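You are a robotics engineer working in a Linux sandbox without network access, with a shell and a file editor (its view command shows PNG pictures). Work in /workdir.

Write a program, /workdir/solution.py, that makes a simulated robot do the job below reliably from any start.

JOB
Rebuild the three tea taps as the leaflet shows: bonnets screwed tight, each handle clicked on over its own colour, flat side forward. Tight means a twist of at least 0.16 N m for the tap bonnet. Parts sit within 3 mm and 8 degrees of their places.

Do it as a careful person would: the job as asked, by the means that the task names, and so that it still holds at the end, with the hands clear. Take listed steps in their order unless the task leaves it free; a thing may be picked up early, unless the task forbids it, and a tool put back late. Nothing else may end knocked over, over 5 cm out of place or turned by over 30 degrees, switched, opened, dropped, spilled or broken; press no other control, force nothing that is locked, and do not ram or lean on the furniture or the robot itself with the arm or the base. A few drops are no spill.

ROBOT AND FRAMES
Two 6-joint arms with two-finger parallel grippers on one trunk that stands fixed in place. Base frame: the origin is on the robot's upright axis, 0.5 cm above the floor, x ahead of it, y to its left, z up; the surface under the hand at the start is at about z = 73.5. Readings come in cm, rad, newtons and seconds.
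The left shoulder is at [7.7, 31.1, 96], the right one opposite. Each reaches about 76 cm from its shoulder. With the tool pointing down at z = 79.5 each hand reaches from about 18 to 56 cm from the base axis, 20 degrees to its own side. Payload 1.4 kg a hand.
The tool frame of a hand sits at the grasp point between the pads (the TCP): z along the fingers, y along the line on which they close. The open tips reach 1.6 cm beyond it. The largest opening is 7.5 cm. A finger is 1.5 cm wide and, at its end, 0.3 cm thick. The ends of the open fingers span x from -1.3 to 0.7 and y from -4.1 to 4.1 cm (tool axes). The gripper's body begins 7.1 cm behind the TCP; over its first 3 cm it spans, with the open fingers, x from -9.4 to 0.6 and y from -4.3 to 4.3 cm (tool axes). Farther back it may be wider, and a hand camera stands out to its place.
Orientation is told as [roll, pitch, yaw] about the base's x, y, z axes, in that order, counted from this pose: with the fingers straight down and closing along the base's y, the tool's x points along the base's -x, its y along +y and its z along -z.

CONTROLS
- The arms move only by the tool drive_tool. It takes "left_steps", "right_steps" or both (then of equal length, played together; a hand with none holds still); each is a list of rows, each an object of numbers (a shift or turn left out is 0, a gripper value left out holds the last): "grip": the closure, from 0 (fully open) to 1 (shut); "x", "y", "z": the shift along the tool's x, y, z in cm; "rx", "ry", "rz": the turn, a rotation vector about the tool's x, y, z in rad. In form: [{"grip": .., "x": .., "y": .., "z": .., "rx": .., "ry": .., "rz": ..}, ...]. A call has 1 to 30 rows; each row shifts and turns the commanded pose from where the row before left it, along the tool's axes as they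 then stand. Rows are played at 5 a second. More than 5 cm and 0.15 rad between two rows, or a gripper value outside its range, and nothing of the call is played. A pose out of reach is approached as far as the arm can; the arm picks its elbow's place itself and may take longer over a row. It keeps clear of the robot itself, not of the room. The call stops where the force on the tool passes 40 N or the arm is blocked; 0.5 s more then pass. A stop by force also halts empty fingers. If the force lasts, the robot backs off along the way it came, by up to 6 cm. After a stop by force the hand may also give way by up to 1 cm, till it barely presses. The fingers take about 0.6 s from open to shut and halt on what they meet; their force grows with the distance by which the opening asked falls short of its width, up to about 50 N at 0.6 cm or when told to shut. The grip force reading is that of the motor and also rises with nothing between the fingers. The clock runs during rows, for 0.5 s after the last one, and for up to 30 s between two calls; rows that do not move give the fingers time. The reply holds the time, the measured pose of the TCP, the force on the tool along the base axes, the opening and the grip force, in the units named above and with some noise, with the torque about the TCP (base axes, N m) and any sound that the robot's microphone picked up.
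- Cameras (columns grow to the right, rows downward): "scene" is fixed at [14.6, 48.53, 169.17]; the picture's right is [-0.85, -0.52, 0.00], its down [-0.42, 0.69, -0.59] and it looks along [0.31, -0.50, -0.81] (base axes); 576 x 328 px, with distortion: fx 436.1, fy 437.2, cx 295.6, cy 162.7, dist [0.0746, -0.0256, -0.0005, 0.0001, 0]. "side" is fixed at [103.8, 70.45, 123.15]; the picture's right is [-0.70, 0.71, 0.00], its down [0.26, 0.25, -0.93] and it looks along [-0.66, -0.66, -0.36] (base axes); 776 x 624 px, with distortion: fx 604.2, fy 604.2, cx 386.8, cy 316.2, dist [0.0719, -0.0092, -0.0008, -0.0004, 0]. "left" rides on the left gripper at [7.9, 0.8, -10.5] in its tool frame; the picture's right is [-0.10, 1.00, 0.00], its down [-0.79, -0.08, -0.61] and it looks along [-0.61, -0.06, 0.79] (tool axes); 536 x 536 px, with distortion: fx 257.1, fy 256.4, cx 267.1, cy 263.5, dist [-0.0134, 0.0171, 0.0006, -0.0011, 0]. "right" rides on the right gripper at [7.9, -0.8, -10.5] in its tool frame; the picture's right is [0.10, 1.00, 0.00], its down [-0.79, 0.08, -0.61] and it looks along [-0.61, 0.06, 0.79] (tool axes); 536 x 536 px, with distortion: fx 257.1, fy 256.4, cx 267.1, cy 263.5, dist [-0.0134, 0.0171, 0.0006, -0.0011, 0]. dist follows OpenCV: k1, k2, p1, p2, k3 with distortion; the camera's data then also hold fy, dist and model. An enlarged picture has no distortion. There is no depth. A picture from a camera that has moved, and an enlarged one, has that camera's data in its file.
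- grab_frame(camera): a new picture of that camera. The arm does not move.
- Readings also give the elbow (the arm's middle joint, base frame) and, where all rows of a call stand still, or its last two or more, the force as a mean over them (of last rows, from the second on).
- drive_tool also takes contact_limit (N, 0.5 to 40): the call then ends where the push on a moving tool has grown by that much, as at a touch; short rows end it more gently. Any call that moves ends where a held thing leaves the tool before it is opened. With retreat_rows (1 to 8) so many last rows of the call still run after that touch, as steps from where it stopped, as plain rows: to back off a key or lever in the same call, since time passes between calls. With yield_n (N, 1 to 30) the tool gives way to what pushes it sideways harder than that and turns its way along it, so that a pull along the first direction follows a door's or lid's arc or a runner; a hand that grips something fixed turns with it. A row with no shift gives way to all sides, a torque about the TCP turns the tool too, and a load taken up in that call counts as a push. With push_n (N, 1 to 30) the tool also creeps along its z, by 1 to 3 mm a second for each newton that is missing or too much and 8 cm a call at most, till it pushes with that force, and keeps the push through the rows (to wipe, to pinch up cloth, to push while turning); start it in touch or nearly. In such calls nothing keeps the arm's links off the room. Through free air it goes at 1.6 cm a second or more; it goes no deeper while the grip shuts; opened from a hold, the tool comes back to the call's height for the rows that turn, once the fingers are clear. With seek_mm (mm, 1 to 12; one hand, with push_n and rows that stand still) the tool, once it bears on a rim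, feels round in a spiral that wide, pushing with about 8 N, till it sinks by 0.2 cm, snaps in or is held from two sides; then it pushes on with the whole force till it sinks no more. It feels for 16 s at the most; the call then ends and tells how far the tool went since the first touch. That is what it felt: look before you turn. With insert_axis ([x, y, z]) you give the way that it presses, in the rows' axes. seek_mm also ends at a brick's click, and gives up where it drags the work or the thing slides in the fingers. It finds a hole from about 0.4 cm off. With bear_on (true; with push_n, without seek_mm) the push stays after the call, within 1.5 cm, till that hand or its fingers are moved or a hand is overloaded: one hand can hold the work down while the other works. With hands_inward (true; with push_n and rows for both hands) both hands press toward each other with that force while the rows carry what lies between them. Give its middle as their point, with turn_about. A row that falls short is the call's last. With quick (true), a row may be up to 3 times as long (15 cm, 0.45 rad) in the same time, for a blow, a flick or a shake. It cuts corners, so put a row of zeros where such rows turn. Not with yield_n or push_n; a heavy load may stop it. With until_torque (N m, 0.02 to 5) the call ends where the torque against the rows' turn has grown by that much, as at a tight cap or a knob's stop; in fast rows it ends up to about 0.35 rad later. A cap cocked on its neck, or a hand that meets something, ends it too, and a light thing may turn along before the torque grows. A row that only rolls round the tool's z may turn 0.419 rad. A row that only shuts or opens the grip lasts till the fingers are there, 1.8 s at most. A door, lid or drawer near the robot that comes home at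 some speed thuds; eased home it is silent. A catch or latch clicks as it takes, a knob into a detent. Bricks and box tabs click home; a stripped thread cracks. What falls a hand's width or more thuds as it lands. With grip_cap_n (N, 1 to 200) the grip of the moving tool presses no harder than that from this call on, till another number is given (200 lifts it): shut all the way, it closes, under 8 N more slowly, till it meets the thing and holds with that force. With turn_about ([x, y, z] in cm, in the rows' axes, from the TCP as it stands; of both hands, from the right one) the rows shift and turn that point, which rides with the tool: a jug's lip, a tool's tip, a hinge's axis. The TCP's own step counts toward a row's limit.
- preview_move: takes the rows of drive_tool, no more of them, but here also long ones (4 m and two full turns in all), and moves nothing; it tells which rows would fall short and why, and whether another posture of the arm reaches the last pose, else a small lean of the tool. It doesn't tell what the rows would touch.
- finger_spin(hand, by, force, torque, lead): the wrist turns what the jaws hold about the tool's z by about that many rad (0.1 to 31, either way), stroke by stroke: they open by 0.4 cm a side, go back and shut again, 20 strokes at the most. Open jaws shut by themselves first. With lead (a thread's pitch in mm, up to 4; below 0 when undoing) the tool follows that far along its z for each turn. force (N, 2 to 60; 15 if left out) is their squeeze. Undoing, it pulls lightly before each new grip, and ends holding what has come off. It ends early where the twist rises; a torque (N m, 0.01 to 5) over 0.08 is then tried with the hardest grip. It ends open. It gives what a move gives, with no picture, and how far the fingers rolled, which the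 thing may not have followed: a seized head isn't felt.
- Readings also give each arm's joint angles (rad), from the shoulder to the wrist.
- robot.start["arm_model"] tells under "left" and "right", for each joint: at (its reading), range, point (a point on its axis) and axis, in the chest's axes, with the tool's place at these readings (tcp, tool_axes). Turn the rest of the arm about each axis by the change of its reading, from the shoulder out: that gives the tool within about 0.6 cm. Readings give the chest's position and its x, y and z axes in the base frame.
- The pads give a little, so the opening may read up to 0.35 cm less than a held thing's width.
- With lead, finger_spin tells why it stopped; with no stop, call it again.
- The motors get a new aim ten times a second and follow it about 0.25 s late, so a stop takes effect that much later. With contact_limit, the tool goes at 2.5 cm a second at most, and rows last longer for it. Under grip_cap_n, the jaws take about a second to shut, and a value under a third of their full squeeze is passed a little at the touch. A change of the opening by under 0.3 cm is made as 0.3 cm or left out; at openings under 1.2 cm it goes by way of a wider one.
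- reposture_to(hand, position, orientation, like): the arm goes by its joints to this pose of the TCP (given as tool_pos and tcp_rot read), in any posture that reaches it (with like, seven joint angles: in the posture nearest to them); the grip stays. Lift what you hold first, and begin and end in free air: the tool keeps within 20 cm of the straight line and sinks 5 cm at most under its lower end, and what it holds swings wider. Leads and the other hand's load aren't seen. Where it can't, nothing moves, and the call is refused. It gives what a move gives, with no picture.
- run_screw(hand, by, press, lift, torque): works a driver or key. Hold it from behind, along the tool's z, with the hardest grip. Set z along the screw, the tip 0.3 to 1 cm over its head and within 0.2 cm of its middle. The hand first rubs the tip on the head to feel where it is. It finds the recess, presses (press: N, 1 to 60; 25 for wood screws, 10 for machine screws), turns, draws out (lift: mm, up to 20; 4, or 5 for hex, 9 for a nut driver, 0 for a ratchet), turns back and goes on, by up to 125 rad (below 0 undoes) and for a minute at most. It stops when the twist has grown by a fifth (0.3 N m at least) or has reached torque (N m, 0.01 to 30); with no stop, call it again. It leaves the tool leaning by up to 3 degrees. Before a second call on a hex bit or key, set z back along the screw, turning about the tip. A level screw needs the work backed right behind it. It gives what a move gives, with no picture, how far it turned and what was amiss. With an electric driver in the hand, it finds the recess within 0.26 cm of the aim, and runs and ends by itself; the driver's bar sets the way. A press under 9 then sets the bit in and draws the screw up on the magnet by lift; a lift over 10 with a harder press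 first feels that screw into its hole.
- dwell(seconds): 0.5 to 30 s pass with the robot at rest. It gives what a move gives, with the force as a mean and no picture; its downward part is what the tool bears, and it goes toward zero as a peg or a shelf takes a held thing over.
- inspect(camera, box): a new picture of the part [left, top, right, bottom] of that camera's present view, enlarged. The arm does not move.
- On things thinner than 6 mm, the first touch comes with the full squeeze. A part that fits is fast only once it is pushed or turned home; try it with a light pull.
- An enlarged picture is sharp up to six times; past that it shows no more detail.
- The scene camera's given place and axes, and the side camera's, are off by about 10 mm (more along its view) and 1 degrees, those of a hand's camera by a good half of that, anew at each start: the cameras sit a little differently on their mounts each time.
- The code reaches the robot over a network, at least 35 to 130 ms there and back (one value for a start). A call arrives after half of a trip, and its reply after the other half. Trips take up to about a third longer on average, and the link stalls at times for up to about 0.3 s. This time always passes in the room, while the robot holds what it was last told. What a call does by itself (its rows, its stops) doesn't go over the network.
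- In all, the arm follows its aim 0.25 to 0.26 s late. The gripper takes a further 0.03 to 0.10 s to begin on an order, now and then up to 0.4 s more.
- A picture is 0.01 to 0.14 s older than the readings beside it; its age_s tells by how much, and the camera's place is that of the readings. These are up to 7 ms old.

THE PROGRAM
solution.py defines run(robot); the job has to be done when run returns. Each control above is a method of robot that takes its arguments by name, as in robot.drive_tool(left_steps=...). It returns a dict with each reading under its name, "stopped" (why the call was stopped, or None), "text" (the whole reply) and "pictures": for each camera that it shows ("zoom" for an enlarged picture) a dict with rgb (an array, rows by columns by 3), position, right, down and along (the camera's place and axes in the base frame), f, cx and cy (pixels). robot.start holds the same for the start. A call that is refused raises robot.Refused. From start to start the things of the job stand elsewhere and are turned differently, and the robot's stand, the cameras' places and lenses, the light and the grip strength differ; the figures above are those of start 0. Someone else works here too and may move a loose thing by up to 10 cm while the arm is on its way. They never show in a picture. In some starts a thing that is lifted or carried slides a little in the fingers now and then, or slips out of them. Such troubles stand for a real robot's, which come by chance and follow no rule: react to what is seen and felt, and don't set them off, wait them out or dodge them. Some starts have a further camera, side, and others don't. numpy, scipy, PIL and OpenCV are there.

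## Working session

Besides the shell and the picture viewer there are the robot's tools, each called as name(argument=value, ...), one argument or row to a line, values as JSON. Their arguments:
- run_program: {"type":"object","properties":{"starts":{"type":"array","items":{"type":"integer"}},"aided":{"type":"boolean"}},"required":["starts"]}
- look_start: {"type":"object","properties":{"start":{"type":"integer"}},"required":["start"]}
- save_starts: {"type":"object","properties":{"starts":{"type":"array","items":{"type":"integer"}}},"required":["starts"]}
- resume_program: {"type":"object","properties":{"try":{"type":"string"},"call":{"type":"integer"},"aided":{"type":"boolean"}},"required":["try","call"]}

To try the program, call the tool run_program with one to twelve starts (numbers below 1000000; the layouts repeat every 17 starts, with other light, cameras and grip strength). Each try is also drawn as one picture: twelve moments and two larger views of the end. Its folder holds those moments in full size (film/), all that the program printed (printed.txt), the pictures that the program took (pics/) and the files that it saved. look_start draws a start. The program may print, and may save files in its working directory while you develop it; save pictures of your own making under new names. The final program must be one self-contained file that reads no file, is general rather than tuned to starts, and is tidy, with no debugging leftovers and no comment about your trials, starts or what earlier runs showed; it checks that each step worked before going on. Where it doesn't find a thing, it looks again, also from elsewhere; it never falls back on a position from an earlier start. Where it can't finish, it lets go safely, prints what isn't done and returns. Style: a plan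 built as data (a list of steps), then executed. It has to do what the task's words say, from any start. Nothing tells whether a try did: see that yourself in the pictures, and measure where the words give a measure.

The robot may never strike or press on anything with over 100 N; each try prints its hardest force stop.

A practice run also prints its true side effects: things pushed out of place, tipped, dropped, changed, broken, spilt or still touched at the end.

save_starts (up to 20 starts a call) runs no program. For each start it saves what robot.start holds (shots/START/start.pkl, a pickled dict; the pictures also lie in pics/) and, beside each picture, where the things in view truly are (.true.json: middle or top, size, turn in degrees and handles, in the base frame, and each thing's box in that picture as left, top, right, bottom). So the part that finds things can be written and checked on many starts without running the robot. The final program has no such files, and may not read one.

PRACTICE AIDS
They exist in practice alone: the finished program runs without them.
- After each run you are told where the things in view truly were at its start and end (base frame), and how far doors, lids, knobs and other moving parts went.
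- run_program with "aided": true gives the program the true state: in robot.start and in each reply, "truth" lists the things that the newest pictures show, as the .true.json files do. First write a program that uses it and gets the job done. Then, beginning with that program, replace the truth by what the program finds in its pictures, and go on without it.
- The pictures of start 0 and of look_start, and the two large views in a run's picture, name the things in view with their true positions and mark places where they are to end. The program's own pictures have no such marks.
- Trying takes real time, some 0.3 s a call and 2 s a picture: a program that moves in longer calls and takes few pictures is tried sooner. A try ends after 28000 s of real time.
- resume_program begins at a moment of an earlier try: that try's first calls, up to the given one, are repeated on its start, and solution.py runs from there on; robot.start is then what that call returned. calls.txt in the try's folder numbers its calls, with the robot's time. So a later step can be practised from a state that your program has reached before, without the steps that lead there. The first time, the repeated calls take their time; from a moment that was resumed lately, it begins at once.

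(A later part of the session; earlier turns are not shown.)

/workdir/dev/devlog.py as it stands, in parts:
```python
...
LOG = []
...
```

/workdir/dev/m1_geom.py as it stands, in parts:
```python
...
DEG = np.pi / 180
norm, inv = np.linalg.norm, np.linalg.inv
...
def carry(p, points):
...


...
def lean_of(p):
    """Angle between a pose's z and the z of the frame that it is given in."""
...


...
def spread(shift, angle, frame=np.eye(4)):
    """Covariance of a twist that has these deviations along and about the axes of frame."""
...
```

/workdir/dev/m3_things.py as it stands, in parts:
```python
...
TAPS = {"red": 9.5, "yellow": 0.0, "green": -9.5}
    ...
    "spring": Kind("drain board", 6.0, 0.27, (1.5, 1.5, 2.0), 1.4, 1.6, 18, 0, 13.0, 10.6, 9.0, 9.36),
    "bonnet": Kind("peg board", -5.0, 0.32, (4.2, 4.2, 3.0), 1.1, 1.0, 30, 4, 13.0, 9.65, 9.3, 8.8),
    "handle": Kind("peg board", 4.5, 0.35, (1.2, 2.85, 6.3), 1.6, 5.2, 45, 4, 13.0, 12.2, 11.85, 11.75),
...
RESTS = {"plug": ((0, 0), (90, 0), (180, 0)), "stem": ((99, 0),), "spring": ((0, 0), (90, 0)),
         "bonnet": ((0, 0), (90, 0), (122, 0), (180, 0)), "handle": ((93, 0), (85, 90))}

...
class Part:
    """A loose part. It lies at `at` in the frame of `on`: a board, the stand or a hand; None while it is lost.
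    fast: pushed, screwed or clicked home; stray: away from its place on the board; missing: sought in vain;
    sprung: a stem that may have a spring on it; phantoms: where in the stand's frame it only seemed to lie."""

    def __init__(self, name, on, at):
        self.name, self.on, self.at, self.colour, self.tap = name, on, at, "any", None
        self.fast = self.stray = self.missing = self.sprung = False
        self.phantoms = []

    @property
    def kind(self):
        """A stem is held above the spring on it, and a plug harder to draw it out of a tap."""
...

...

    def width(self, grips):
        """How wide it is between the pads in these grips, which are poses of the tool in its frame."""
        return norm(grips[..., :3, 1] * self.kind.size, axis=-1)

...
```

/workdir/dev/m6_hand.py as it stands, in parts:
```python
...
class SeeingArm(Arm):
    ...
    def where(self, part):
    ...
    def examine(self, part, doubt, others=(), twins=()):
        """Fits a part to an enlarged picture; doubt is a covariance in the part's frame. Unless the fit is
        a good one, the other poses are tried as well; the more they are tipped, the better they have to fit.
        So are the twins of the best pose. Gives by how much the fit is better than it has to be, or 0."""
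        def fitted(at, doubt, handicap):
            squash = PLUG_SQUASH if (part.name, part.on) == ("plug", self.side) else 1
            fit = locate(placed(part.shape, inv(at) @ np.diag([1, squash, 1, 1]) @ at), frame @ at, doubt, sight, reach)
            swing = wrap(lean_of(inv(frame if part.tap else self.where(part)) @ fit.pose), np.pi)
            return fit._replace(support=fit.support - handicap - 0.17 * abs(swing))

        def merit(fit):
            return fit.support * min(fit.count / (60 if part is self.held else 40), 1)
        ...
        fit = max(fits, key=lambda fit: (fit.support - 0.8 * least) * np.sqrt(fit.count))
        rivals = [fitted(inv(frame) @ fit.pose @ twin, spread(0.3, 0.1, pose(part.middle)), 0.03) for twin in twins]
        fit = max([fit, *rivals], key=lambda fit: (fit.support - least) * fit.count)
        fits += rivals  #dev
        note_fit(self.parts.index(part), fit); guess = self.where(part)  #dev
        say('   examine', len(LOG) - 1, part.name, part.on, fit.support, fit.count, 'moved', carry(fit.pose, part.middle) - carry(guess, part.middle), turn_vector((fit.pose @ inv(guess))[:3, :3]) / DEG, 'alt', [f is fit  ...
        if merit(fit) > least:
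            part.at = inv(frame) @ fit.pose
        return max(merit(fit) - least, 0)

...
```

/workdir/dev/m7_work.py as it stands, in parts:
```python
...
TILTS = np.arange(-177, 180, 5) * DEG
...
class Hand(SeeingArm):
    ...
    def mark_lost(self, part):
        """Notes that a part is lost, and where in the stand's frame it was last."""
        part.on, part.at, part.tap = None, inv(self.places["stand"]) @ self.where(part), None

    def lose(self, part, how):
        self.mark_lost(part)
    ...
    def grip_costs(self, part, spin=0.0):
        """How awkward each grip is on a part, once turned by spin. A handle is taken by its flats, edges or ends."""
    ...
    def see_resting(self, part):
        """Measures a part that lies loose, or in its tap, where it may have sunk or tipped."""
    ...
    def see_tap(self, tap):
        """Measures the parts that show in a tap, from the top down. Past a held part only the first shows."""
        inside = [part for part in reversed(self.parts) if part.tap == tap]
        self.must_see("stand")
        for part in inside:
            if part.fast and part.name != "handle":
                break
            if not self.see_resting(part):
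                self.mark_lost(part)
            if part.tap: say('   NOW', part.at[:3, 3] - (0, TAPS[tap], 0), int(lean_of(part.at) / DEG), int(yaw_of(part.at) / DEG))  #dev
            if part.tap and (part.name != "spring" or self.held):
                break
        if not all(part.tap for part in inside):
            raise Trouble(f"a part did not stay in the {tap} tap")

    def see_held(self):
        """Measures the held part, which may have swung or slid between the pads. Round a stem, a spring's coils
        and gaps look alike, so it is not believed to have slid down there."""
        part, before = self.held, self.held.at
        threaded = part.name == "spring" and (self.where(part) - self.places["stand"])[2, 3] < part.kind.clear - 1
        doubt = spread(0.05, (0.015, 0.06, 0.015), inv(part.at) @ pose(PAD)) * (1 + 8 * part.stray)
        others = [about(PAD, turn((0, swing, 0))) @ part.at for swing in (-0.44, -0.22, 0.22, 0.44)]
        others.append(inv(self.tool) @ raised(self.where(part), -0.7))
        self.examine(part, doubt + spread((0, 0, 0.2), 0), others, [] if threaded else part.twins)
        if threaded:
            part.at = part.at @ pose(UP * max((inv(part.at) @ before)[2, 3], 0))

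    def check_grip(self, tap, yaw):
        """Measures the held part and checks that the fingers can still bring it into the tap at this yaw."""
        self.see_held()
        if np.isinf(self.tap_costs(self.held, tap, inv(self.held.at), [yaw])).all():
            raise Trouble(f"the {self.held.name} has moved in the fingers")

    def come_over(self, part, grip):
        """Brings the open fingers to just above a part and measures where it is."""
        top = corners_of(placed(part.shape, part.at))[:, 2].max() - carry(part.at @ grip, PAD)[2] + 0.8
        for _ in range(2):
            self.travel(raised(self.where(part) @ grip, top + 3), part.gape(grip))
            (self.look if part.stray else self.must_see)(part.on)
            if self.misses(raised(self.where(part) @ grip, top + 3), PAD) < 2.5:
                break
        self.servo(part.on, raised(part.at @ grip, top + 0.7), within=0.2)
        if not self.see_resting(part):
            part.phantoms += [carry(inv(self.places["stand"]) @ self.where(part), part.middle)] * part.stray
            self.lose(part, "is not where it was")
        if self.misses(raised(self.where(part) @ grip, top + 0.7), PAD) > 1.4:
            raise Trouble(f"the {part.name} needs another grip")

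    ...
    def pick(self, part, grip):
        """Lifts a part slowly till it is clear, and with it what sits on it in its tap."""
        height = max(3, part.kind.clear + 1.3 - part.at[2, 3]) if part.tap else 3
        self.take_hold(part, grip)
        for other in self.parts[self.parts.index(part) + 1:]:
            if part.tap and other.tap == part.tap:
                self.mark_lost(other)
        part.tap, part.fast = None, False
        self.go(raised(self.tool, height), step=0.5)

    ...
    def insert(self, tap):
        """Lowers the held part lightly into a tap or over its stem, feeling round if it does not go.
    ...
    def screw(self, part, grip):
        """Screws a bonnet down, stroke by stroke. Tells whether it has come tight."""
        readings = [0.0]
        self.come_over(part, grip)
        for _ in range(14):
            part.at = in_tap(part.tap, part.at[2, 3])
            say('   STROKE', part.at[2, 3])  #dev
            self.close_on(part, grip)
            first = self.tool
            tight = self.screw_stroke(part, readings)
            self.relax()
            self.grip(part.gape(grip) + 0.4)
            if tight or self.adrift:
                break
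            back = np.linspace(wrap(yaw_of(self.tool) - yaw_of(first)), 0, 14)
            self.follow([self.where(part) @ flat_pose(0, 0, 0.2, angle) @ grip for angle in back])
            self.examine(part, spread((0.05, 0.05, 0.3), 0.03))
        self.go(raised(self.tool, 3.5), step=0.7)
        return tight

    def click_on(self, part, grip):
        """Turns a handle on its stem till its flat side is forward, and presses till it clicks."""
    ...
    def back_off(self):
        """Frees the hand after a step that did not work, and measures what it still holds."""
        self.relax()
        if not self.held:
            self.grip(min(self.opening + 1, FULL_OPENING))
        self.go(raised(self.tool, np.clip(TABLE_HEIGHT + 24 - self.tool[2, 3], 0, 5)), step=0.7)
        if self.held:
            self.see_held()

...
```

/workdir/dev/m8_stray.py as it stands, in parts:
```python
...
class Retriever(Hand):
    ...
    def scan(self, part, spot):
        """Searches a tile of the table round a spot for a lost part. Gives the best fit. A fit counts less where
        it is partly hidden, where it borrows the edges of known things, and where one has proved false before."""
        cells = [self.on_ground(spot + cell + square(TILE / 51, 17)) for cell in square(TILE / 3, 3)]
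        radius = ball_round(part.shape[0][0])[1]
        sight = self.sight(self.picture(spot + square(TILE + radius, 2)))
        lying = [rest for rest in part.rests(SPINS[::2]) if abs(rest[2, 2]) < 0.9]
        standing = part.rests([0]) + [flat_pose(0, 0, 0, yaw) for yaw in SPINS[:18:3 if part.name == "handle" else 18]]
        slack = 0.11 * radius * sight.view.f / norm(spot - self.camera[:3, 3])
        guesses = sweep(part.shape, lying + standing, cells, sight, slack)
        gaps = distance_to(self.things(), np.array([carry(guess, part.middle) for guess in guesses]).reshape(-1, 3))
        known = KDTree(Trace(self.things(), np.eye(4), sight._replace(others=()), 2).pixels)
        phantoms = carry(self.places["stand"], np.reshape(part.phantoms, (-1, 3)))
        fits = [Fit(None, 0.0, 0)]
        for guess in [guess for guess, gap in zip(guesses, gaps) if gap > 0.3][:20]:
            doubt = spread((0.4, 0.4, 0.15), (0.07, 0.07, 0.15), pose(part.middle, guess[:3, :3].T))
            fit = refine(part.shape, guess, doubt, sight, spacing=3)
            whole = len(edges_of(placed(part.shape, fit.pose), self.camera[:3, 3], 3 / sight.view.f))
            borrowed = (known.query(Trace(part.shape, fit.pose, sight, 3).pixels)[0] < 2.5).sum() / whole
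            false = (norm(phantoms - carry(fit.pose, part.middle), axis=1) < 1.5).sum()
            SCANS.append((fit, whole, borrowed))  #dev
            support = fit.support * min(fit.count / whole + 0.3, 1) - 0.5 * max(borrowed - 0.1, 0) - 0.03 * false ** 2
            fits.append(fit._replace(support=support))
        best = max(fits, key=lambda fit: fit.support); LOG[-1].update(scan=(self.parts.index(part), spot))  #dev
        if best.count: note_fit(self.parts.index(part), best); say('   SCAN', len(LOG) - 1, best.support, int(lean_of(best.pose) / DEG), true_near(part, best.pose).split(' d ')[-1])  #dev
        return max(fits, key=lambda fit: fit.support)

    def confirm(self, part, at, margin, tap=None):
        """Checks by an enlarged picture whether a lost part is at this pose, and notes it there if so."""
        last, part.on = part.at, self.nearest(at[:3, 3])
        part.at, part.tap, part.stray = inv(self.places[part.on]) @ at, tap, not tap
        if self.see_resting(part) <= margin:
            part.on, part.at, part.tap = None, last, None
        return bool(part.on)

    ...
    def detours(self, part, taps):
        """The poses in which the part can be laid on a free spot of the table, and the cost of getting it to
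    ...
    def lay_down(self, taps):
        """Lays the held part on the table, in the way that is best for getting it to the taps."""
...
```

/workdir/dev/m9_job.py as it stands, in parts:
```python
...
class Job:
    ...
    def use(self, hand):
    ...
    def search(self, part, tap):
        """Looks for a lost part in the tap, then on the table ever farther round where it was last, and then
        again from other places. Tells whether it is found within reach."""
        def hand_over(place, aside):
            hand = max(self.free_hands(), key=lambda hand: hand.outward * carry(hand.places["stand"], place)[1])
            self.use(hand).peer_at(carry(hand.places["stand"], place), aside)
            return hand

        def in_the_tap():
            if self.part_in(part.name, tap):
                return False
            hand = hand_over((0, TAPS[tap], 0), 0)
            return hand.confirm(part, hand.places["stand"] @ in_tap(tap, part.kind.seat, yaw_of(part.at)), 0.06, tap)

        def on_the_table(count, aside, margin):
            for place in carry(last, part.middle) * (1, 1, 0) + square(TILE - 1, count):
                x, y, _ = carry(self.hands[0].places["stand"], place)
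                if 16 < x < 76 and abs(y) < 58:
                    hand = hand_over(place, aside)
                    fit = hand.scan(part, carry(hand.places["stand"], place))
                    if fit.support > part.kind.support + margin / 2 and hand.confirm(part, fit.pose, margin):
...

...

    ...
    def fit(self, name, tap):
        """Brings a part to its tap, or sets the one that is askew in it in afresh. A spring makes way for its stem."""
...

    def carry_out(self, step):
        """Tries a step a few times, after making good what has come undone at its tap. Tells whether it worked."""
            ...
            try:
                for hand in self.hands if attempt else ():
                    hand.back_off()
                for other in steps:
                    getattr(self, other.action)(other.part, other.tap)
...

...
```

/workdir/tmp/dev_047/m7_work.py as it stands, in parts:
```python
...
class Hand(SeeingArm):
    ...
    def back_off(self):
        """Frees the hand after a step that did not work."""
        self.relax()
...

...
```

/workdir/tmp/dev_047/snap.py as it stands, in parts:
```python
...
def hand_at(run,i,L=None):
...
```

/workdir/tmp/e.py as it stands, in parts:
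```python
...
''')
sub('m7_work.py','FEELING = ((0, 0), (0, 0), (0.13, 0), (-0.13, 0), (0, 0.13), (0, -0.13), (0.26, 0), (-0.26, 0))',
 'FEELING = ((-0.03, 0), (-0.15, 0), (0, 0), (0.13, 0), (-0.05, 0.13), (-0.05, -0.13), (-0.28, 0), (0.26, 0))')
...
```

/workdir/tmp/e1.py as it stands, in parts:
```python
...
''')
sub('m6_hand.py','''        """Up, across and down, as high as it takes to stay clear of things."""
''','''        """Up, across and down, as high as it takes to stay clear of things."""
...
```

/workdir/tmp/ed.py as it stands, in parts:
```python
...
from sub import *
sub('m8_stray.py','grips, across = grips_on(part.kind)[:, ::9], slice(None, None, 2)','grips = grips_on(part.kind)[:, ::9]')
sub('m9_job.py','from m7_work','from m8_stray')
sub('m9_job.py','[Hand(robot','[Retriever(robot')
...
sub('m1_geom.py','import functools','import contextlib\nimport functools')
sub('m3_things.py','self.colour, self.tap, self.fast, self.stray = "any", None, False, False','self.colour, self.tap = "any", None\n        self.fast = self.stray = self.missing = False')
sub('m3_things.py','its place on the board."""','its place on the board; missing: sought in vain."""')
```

View /workdir/tmp/a.png

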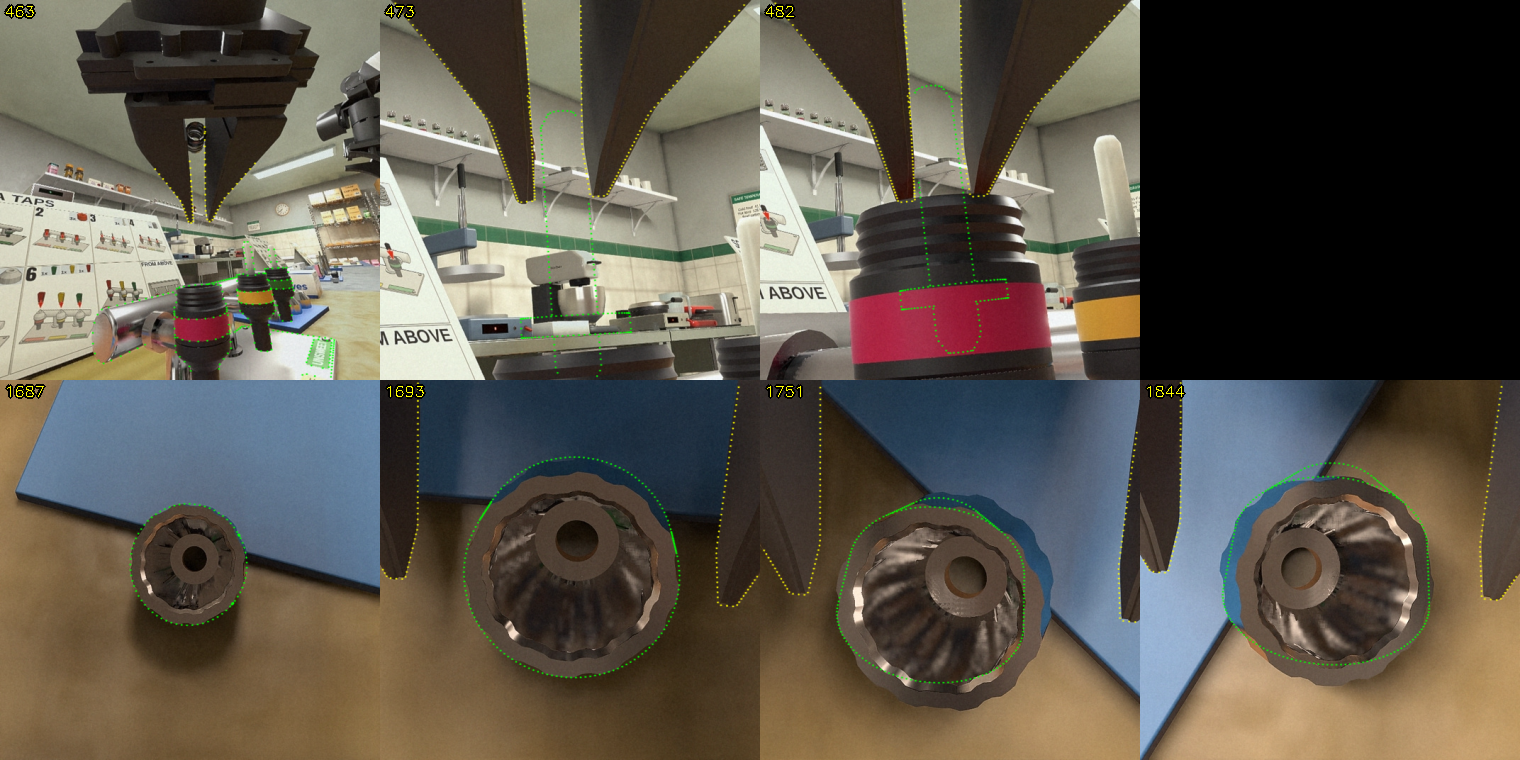

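```bash
cd /workdir && python3 - <<'EOF'
import glob,re,collections
import numpy as np
least=dict(plug=.28,stem=.47,spring=.27,bonnet=.32,handle=.35)
T=collections.defaultdict(list);F=collections.defaultdict(list);H=collections.defaultdict(list)
for f in sorted(glob.glob('/workdir/runs/0[3-5]*/out.txt')):
    prev=''
    for l in open(f):
        m=re.match(r'\s*examine (\d+) (\w+) ([a-z ]+) (-?[\d.]+) (\d+) moved.* d \[(.*)\]',l)
        if m:
            s,c=float(m[4]),int(m[5]);d=np.linalg.norm(np.array(m[6].split(),float))
            if m[3] in('left','right'):
                if 'LOWERED' not in prev and 'ease' not in prev: H[m[2]].append((round(s*min(c/60,1),2),f.split('/')[-2][:3]+'/'+f.split('/')[-2][-3:],m[1],round(float(d),1)))
            else: (T if d<2.2 else F)[m[2]].append(round(s*min(c/40,1),2))
        prev=l
for n in least:
    print(n,least[n],'true',len(T[n]),sorted(T[n])[:12],'\n   false',len(F[n]),sorted(F[n])[::-1][:14],'\n   held',len(H[n]),sorted(H[n])[:6])
EOF
```

```text
plug 0.28 true 1122 [0.06, 0.28, 0.37, 0.37, 0.38, 0.38, 0.39, 0.42, 0.43, 0.43, 0.43, 0.43] 
   false 50 [0.48, 0.36, 0.31, 0.31, 0.25, 0.24, 0.24, 0.24, 0.24, 0.23, 0.23, 0.23, 0.23, 0.22] 
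   held 1026 [(0.27, '051/360', '568', 0.5), (0.32, '051/360', '226', 0.5), (0.32, '051/360', '573', 0.6), (0.34, '051/360', '370', 0.6), (0.34, '051/360', '527', 0.5), (0.35, '051/303', '242', 0.9)]
stem 0.47 true 1828 [-0.0, 0.13, 0.16, 0.18, 0.21, 0.32, 0.33, 0.4, 0.45, 0.49, 0.51, 0.52] 
   false 77 [0.68, 0.67, 0.67, 0.67, 0.66, 0.61, 0.55, 0.55, 0.55, 0.54, 0.54, 0.52, 0.51, 0.51] 
   held 2209 [(0.23, '053/400', '686', 0.8), (0.24, '031/316', '779', 3.0), (0.28, '054/410', '464', 10.0), (0.28, '054/410', '473', 9.5), (0.32, '031/316', '788', 2.6), (0.34, '031/316', '709', 1.7)]
spring 0.27 true 1249 [0.07, 0.14, 0.16, 0.16, 0.28, 0.3, 0.34, 0.34, 0.35, 0.36, 0.37, 0.37] 
   false 106 [0.5, 0.5, 0.49, 0.49, 0.48, 0.46, 0.45, 0.44, 0.41, 0.41, 0.4, 0.4, 0.4, 0.39] 
   held 1699 [(0.3, '044/365', '1108', 1.4), (0.3, '044/370', '644', 0.5), (0.31, '043/369', '478', 0.9), (0.31, '044/364', '1188', 1.0), (0.31, '044/364', '1243', 0.8), (0.33, '044/370', '732', 0.4)]
bonnet 0.32 true 3892 [0.18, 0.19, 0.19, 0.19, 0.2, 0.2, 0.21, 0.21, 0.22, 0.24, 0.25, 0.28] 
   false 44 [0.72, 0.57, 0.56, 0.45, 0.41, 0.41, 0.4, 0.38, 0.34, 0.34, 0.33, 0.27, 0.23, 0.23] 
   held 699 [(0.08, '040/338', '759', 0.9), (0.11, '040/338', '750', 0.8), (0.13, '040/338', '744', 0.7), (0.38, '052/393', '857', 0.7), (0.39, '031/318', '994', 0.4), (0.39, '032/325', '831', 0.7)]
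handle 0.35 true 1352 [0.15, 0.17, 0.17, 0.41, 0.43, 0.44, 0.46, 0.47, 0.47, 0.48, 0.48, 0.49] 
   false 52 [0.81, 0.7, 0.57, 0.56, 0.56, 0.55, 0.55, 0.5, 0.49, 0.49, 0.44, 0.43, 0.41, 0.41] 
   held 834 [(0.35, '031/314', '2735', 0.3), (0.36, '031/322', '1354', 0.2), (0.38, '031/314', '2738', 0.4), (0.38, '031/323', '1358', 0.5), (0.39, '031/314', '2732', 0.5), (0.39, '031/322', '1208', 0.6)]
```

```bash
cd /workdir && python3 - <<'EOF'
import sys
sys.path.insert(0,'dev'); from sub import *
sub('m3_things.py','''"bonnet": ((0, 0), (90, 0), (122, 0), (180, 0))''','''"bonnet": ((0, 0), (122, 0), (180, 0))''')
sub('m3_things.py','-5.0, 0.32,','-5.0, 0.29,')
sub('m3_things.py','''phantoms: where in the stand's frame it only seemed to lie."""''','''trail: where in the stand's frame it was lost since it was last
    lifted. At all but the first of these places it may only have seemed to lie."""''')
sub('m3_things.py','self.phantoms = []','self.trail = []')
sub('m3_things.py','''    def width(self, grips):''','''    def mistrust(self, at):
        """How much less a fit at this pose in the stand's frame counts, as others there have proved false."""
        return 0.03 * sum(norm(carry(at, self.middle) - place) < 1.5 for place in self.trail[1:]) ** 2

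    def width(self, grips):''')
sub('m6_hand.py','''Gives by how much the fit is better than it has to be, or 0."""''','''Gives by how much the fit is better than it has to be."""''')
sub('m6_hand.py','return max(merit(fit) - least, 0)','return merit(fit) - least')
sub('m7_work.py','''inv(self.places["stand"]) @ self.where(part), None
''','''inv(self.places["stand"]) @ self.where(part), None
        part.trail.append(carry(part.at, part.middle))
''')
sub('m7_work.py','''            part.phantoms += [carry(inv(self.places["stand"]) @ self.where(part), part.middle)] * part.stray
''','')
sub('m7_work.py','if not self.see_resting(part):','if self.see_resting(part) < 0:',2)
sub('m8_stray.py','if not self.see_resting(part):','if self.see_resting(part) < 0:')
sub('m7_work.py','part.tap, part.fast = None, False','part.tap, part.fast, part.trail = None, False, []')
sub('m7_work.py','''        """Measures the held part, which may have swung or slid between the pads. Round a stem, a spring's coils
        and gaps look alike, so it is not believed to have slid down there."""''','''        """Measures the held part, which may have swung or slid between the pads, and tells whether it is there.
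        Round a stem, a spring's coils and gaps look alike, so it is not believed to have slid down."""''')
sub('m7_work.py','''        self.examine(part, doubt + spread((0, 0, 0.2), 0), others''','''        margin = self.examine(part, doubt + spread((0, 0, 0.2), 0), others''')
sub('m7_work.py','''@ before)[2, 3], 0))
''','''@ before)[2, 3], 0))
        return margin > -0.2 * part.kind.support
''')
sub('m7_work.py','''        self.see_held()
        if np.isinf(self.tap_costs''','''        if not self.see_held() or np.isinf(self.tap_costs''')
sub('m7_work.py','''did not work, and measures what it still holds."""''','''did not work."""''')
sub('m7_work.py','''step=0.7)
        if self.held:
            self.see_held()
''','''step=0.7)
''')
sub('m9_job.py','''                for hand in self.hands if attempt else ():
                    hand.back_off()
''','''                if attempt:
                    self.recover()
''')
sub('m9_job.py','''    def carry_out(self, step):''','''    def recover(self):
        """Frees both hands. A part that can't be made out in the fingers is laid down, to be taken afresh."""
        for hand in self.hands:
            hand.back_off()
        for hand in self.hands:
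            if hand.held and not hand.see_held():
                self.use(hand).lay_down(TAPS)

    def carry_out(self, step):''')
sub('m8_stray.py','''        phantoms = carry(self.places["stand"], np.reshape(part.phantoms, (-1, 3)))
''','')
cut('m8_stray.py','''            false = (norm(phantoms''','''        best = max(fits''','''            handicap = 0.5 * max(borrowed - 0.1, 0) + part.mistrust(inv(self.places["stand"]) @ fit.pose)
            fits.append(fit._replace(support=fit.support * min(fit.count / whole + 0.3, 1) - handicap))
''')
sub('m8_stray.py','''if self.see_resting(part) <= margin:''','''if self.see_resting(part) < margin + part.mistrust(inv(self.places["stand"]) @ at):''')
sub('m9_job.py','''carry(last, part.middle) * (1, 1, 0)''','''part.trail[0] * (1, 1, 0)''')
sub('m9_job.py','''round where it was last, and then''','''round where it was lost, and then''')
EOF
python3 dev/build.py dev; cat > tmp/t.py <<'EOF'
import sys
sys.path.insert(0,'/workdir/dev')
from snap import *
job,h,e=hand_at('054_start410',1603)
k,P,s=e['fits'][-1];p=job.parts[k];print(p.name,p.on,lean_of(p.at)/DEG,h.where(p)[:3,3],h.where(p)[:3,2]);p.stray=True
rests,fr,fg=h.detours(p,['green'])
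print([(int(lean_of(r)/DEG),round(float(c),1)) for r,c in zip(rests,fr) if np.isfinite(c)])
print([(int(t/DEG),round(float(c),1)) for t,c in zip(np.r_[TILTS,3.2,3.3],fg.min(1)) if np.isfinite(c)])
c=h.grip_costs(p)+fg
print([(int(t/DEG),round(float(c),1)) for t,c in zip(np.r_[TILTS,3.2,3.3],c.min(1)) if np.isfinite(c)])
job,h,e=hand_at('053_start397',1222);S.LOG.append({})
k,spot=e['scan'];print(h.scan(job.parts[k],spot).support)
EOF
OMP_NUM_THREADS=1 python3 tmp/t.py
```

```text
bonnet stand 120.07085654264083 [ 36.837 -20.358  75.878] [ 0.577 -0.645 -0.501]
[(0, 0.4), (0, 0.3), (0, 0.3), (0, 0.4), (0, 0.3), (0, 0.3), (0, 0.4), (0, 0.3), (0, 0.3), (0, 0.4), (0, 0.3), (0, 0.3), (121, 8.0), (121, 8.0), (121, 8.0), (121, 5.5), (121, 6.0), (121, 5.9), (121, 8.3), (121, 8.3), (121, 8.4), (121, 6.2), (121, 8.2), (121, 8.1), (180, 8.5), (180, 8.5), (180, 8.5), (180, 8.5), (180, 8.5), (180, 8.5), (180, 8.5), (180, 8.5), (180, 8.5), (180, 8.5), (180, 8.5), (180, 8.5)]
[(-177, 9.3), (-172, 8.8), (-167, 8.7), (-162, 8.2), (-157, 8.1), (-152, 8.1), (-147, 8.0), (-142, 8.0), (-137, 7.9), (-132, 7.9), (-127, 7.9), (-121, 7.8), (-117, 7.8), (-112, 7.8), (-107, 7.9), (-102, 7.9), (-97, 7.9), (-92, 8.0), (-87, 8.0), (-82, 8.1), (-77, 8.2), (-72, 4.8), (-67, 4.3), (-62, 3.8), (-57, 3.4), (-52, 3.0), (-47, 2.8), (-42, 2.5), (-37, 2.3), (-32, 2.0), (-27, 1.8), (-22, 1.5), (-17, 1.3), (-12, 1.1), (-7, 0.8), (-2, 0.6), (3, 0.5), (8, 0.3), (13, 0.1), (18, 0.1), (23, 0.1), (28, 0.1), (33, 0.1), (38, 0.1), (43, 0.1), (48, 0.2), (53, 0.3), (58, 0.4), (63, 0.5), (68, 0.7), (73, 0.8), (78, 5.3), (83, 8.3), (88, 8.3), (93, 8.2), (98, 8.2), (103, 8.2), (108, 8.2), (113, 8.1), (118, 8.2), (123, 8.2), (128, 8.2), (133, 8.3), (138, 8.4), (143, 8.5), (148, 8.6), (153, 8.6), (158, 8.7), (163, 8.8), (168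, 8.9), (173, 9.3), (178, 9.4)]
[(-162, 10.9), (-157, 9.3), (-152, 9.0), (-147, 8.9), (-142, 8.8), (-137, 8.7), (-132, 8.6), (-127, 8.5), (-121, 8.5), (-117, 8.5), (-112, 8.6), (-107, 8.8), (-102, 9.2), (-97, 9.7), (-92, 10.7), (78, 10.2), (83, 8.7), (88, 8.6), (93, 8.5), (98, 8.5), (103, 8.4), (108, 8.4), (113, 8.3), (118, 8.3), (123, 8.4), (128, 8.4), (133, 8.5), (138, 8.6), (143, 8.8), (148, 8.9), (153, 9.1), (158, 9.2), (163, 9.4), (168, 9.6), (173, 16.3)]
0.31120257767759346
```

```bash
cd /workdir && python3 dev/build.py final && awk 'length>120' solution.py; python3 -m pyflakes solution.py 2>&1 | head; python3 dev/build.py dev
```

```text
python3.13: No module named pyflakes
```

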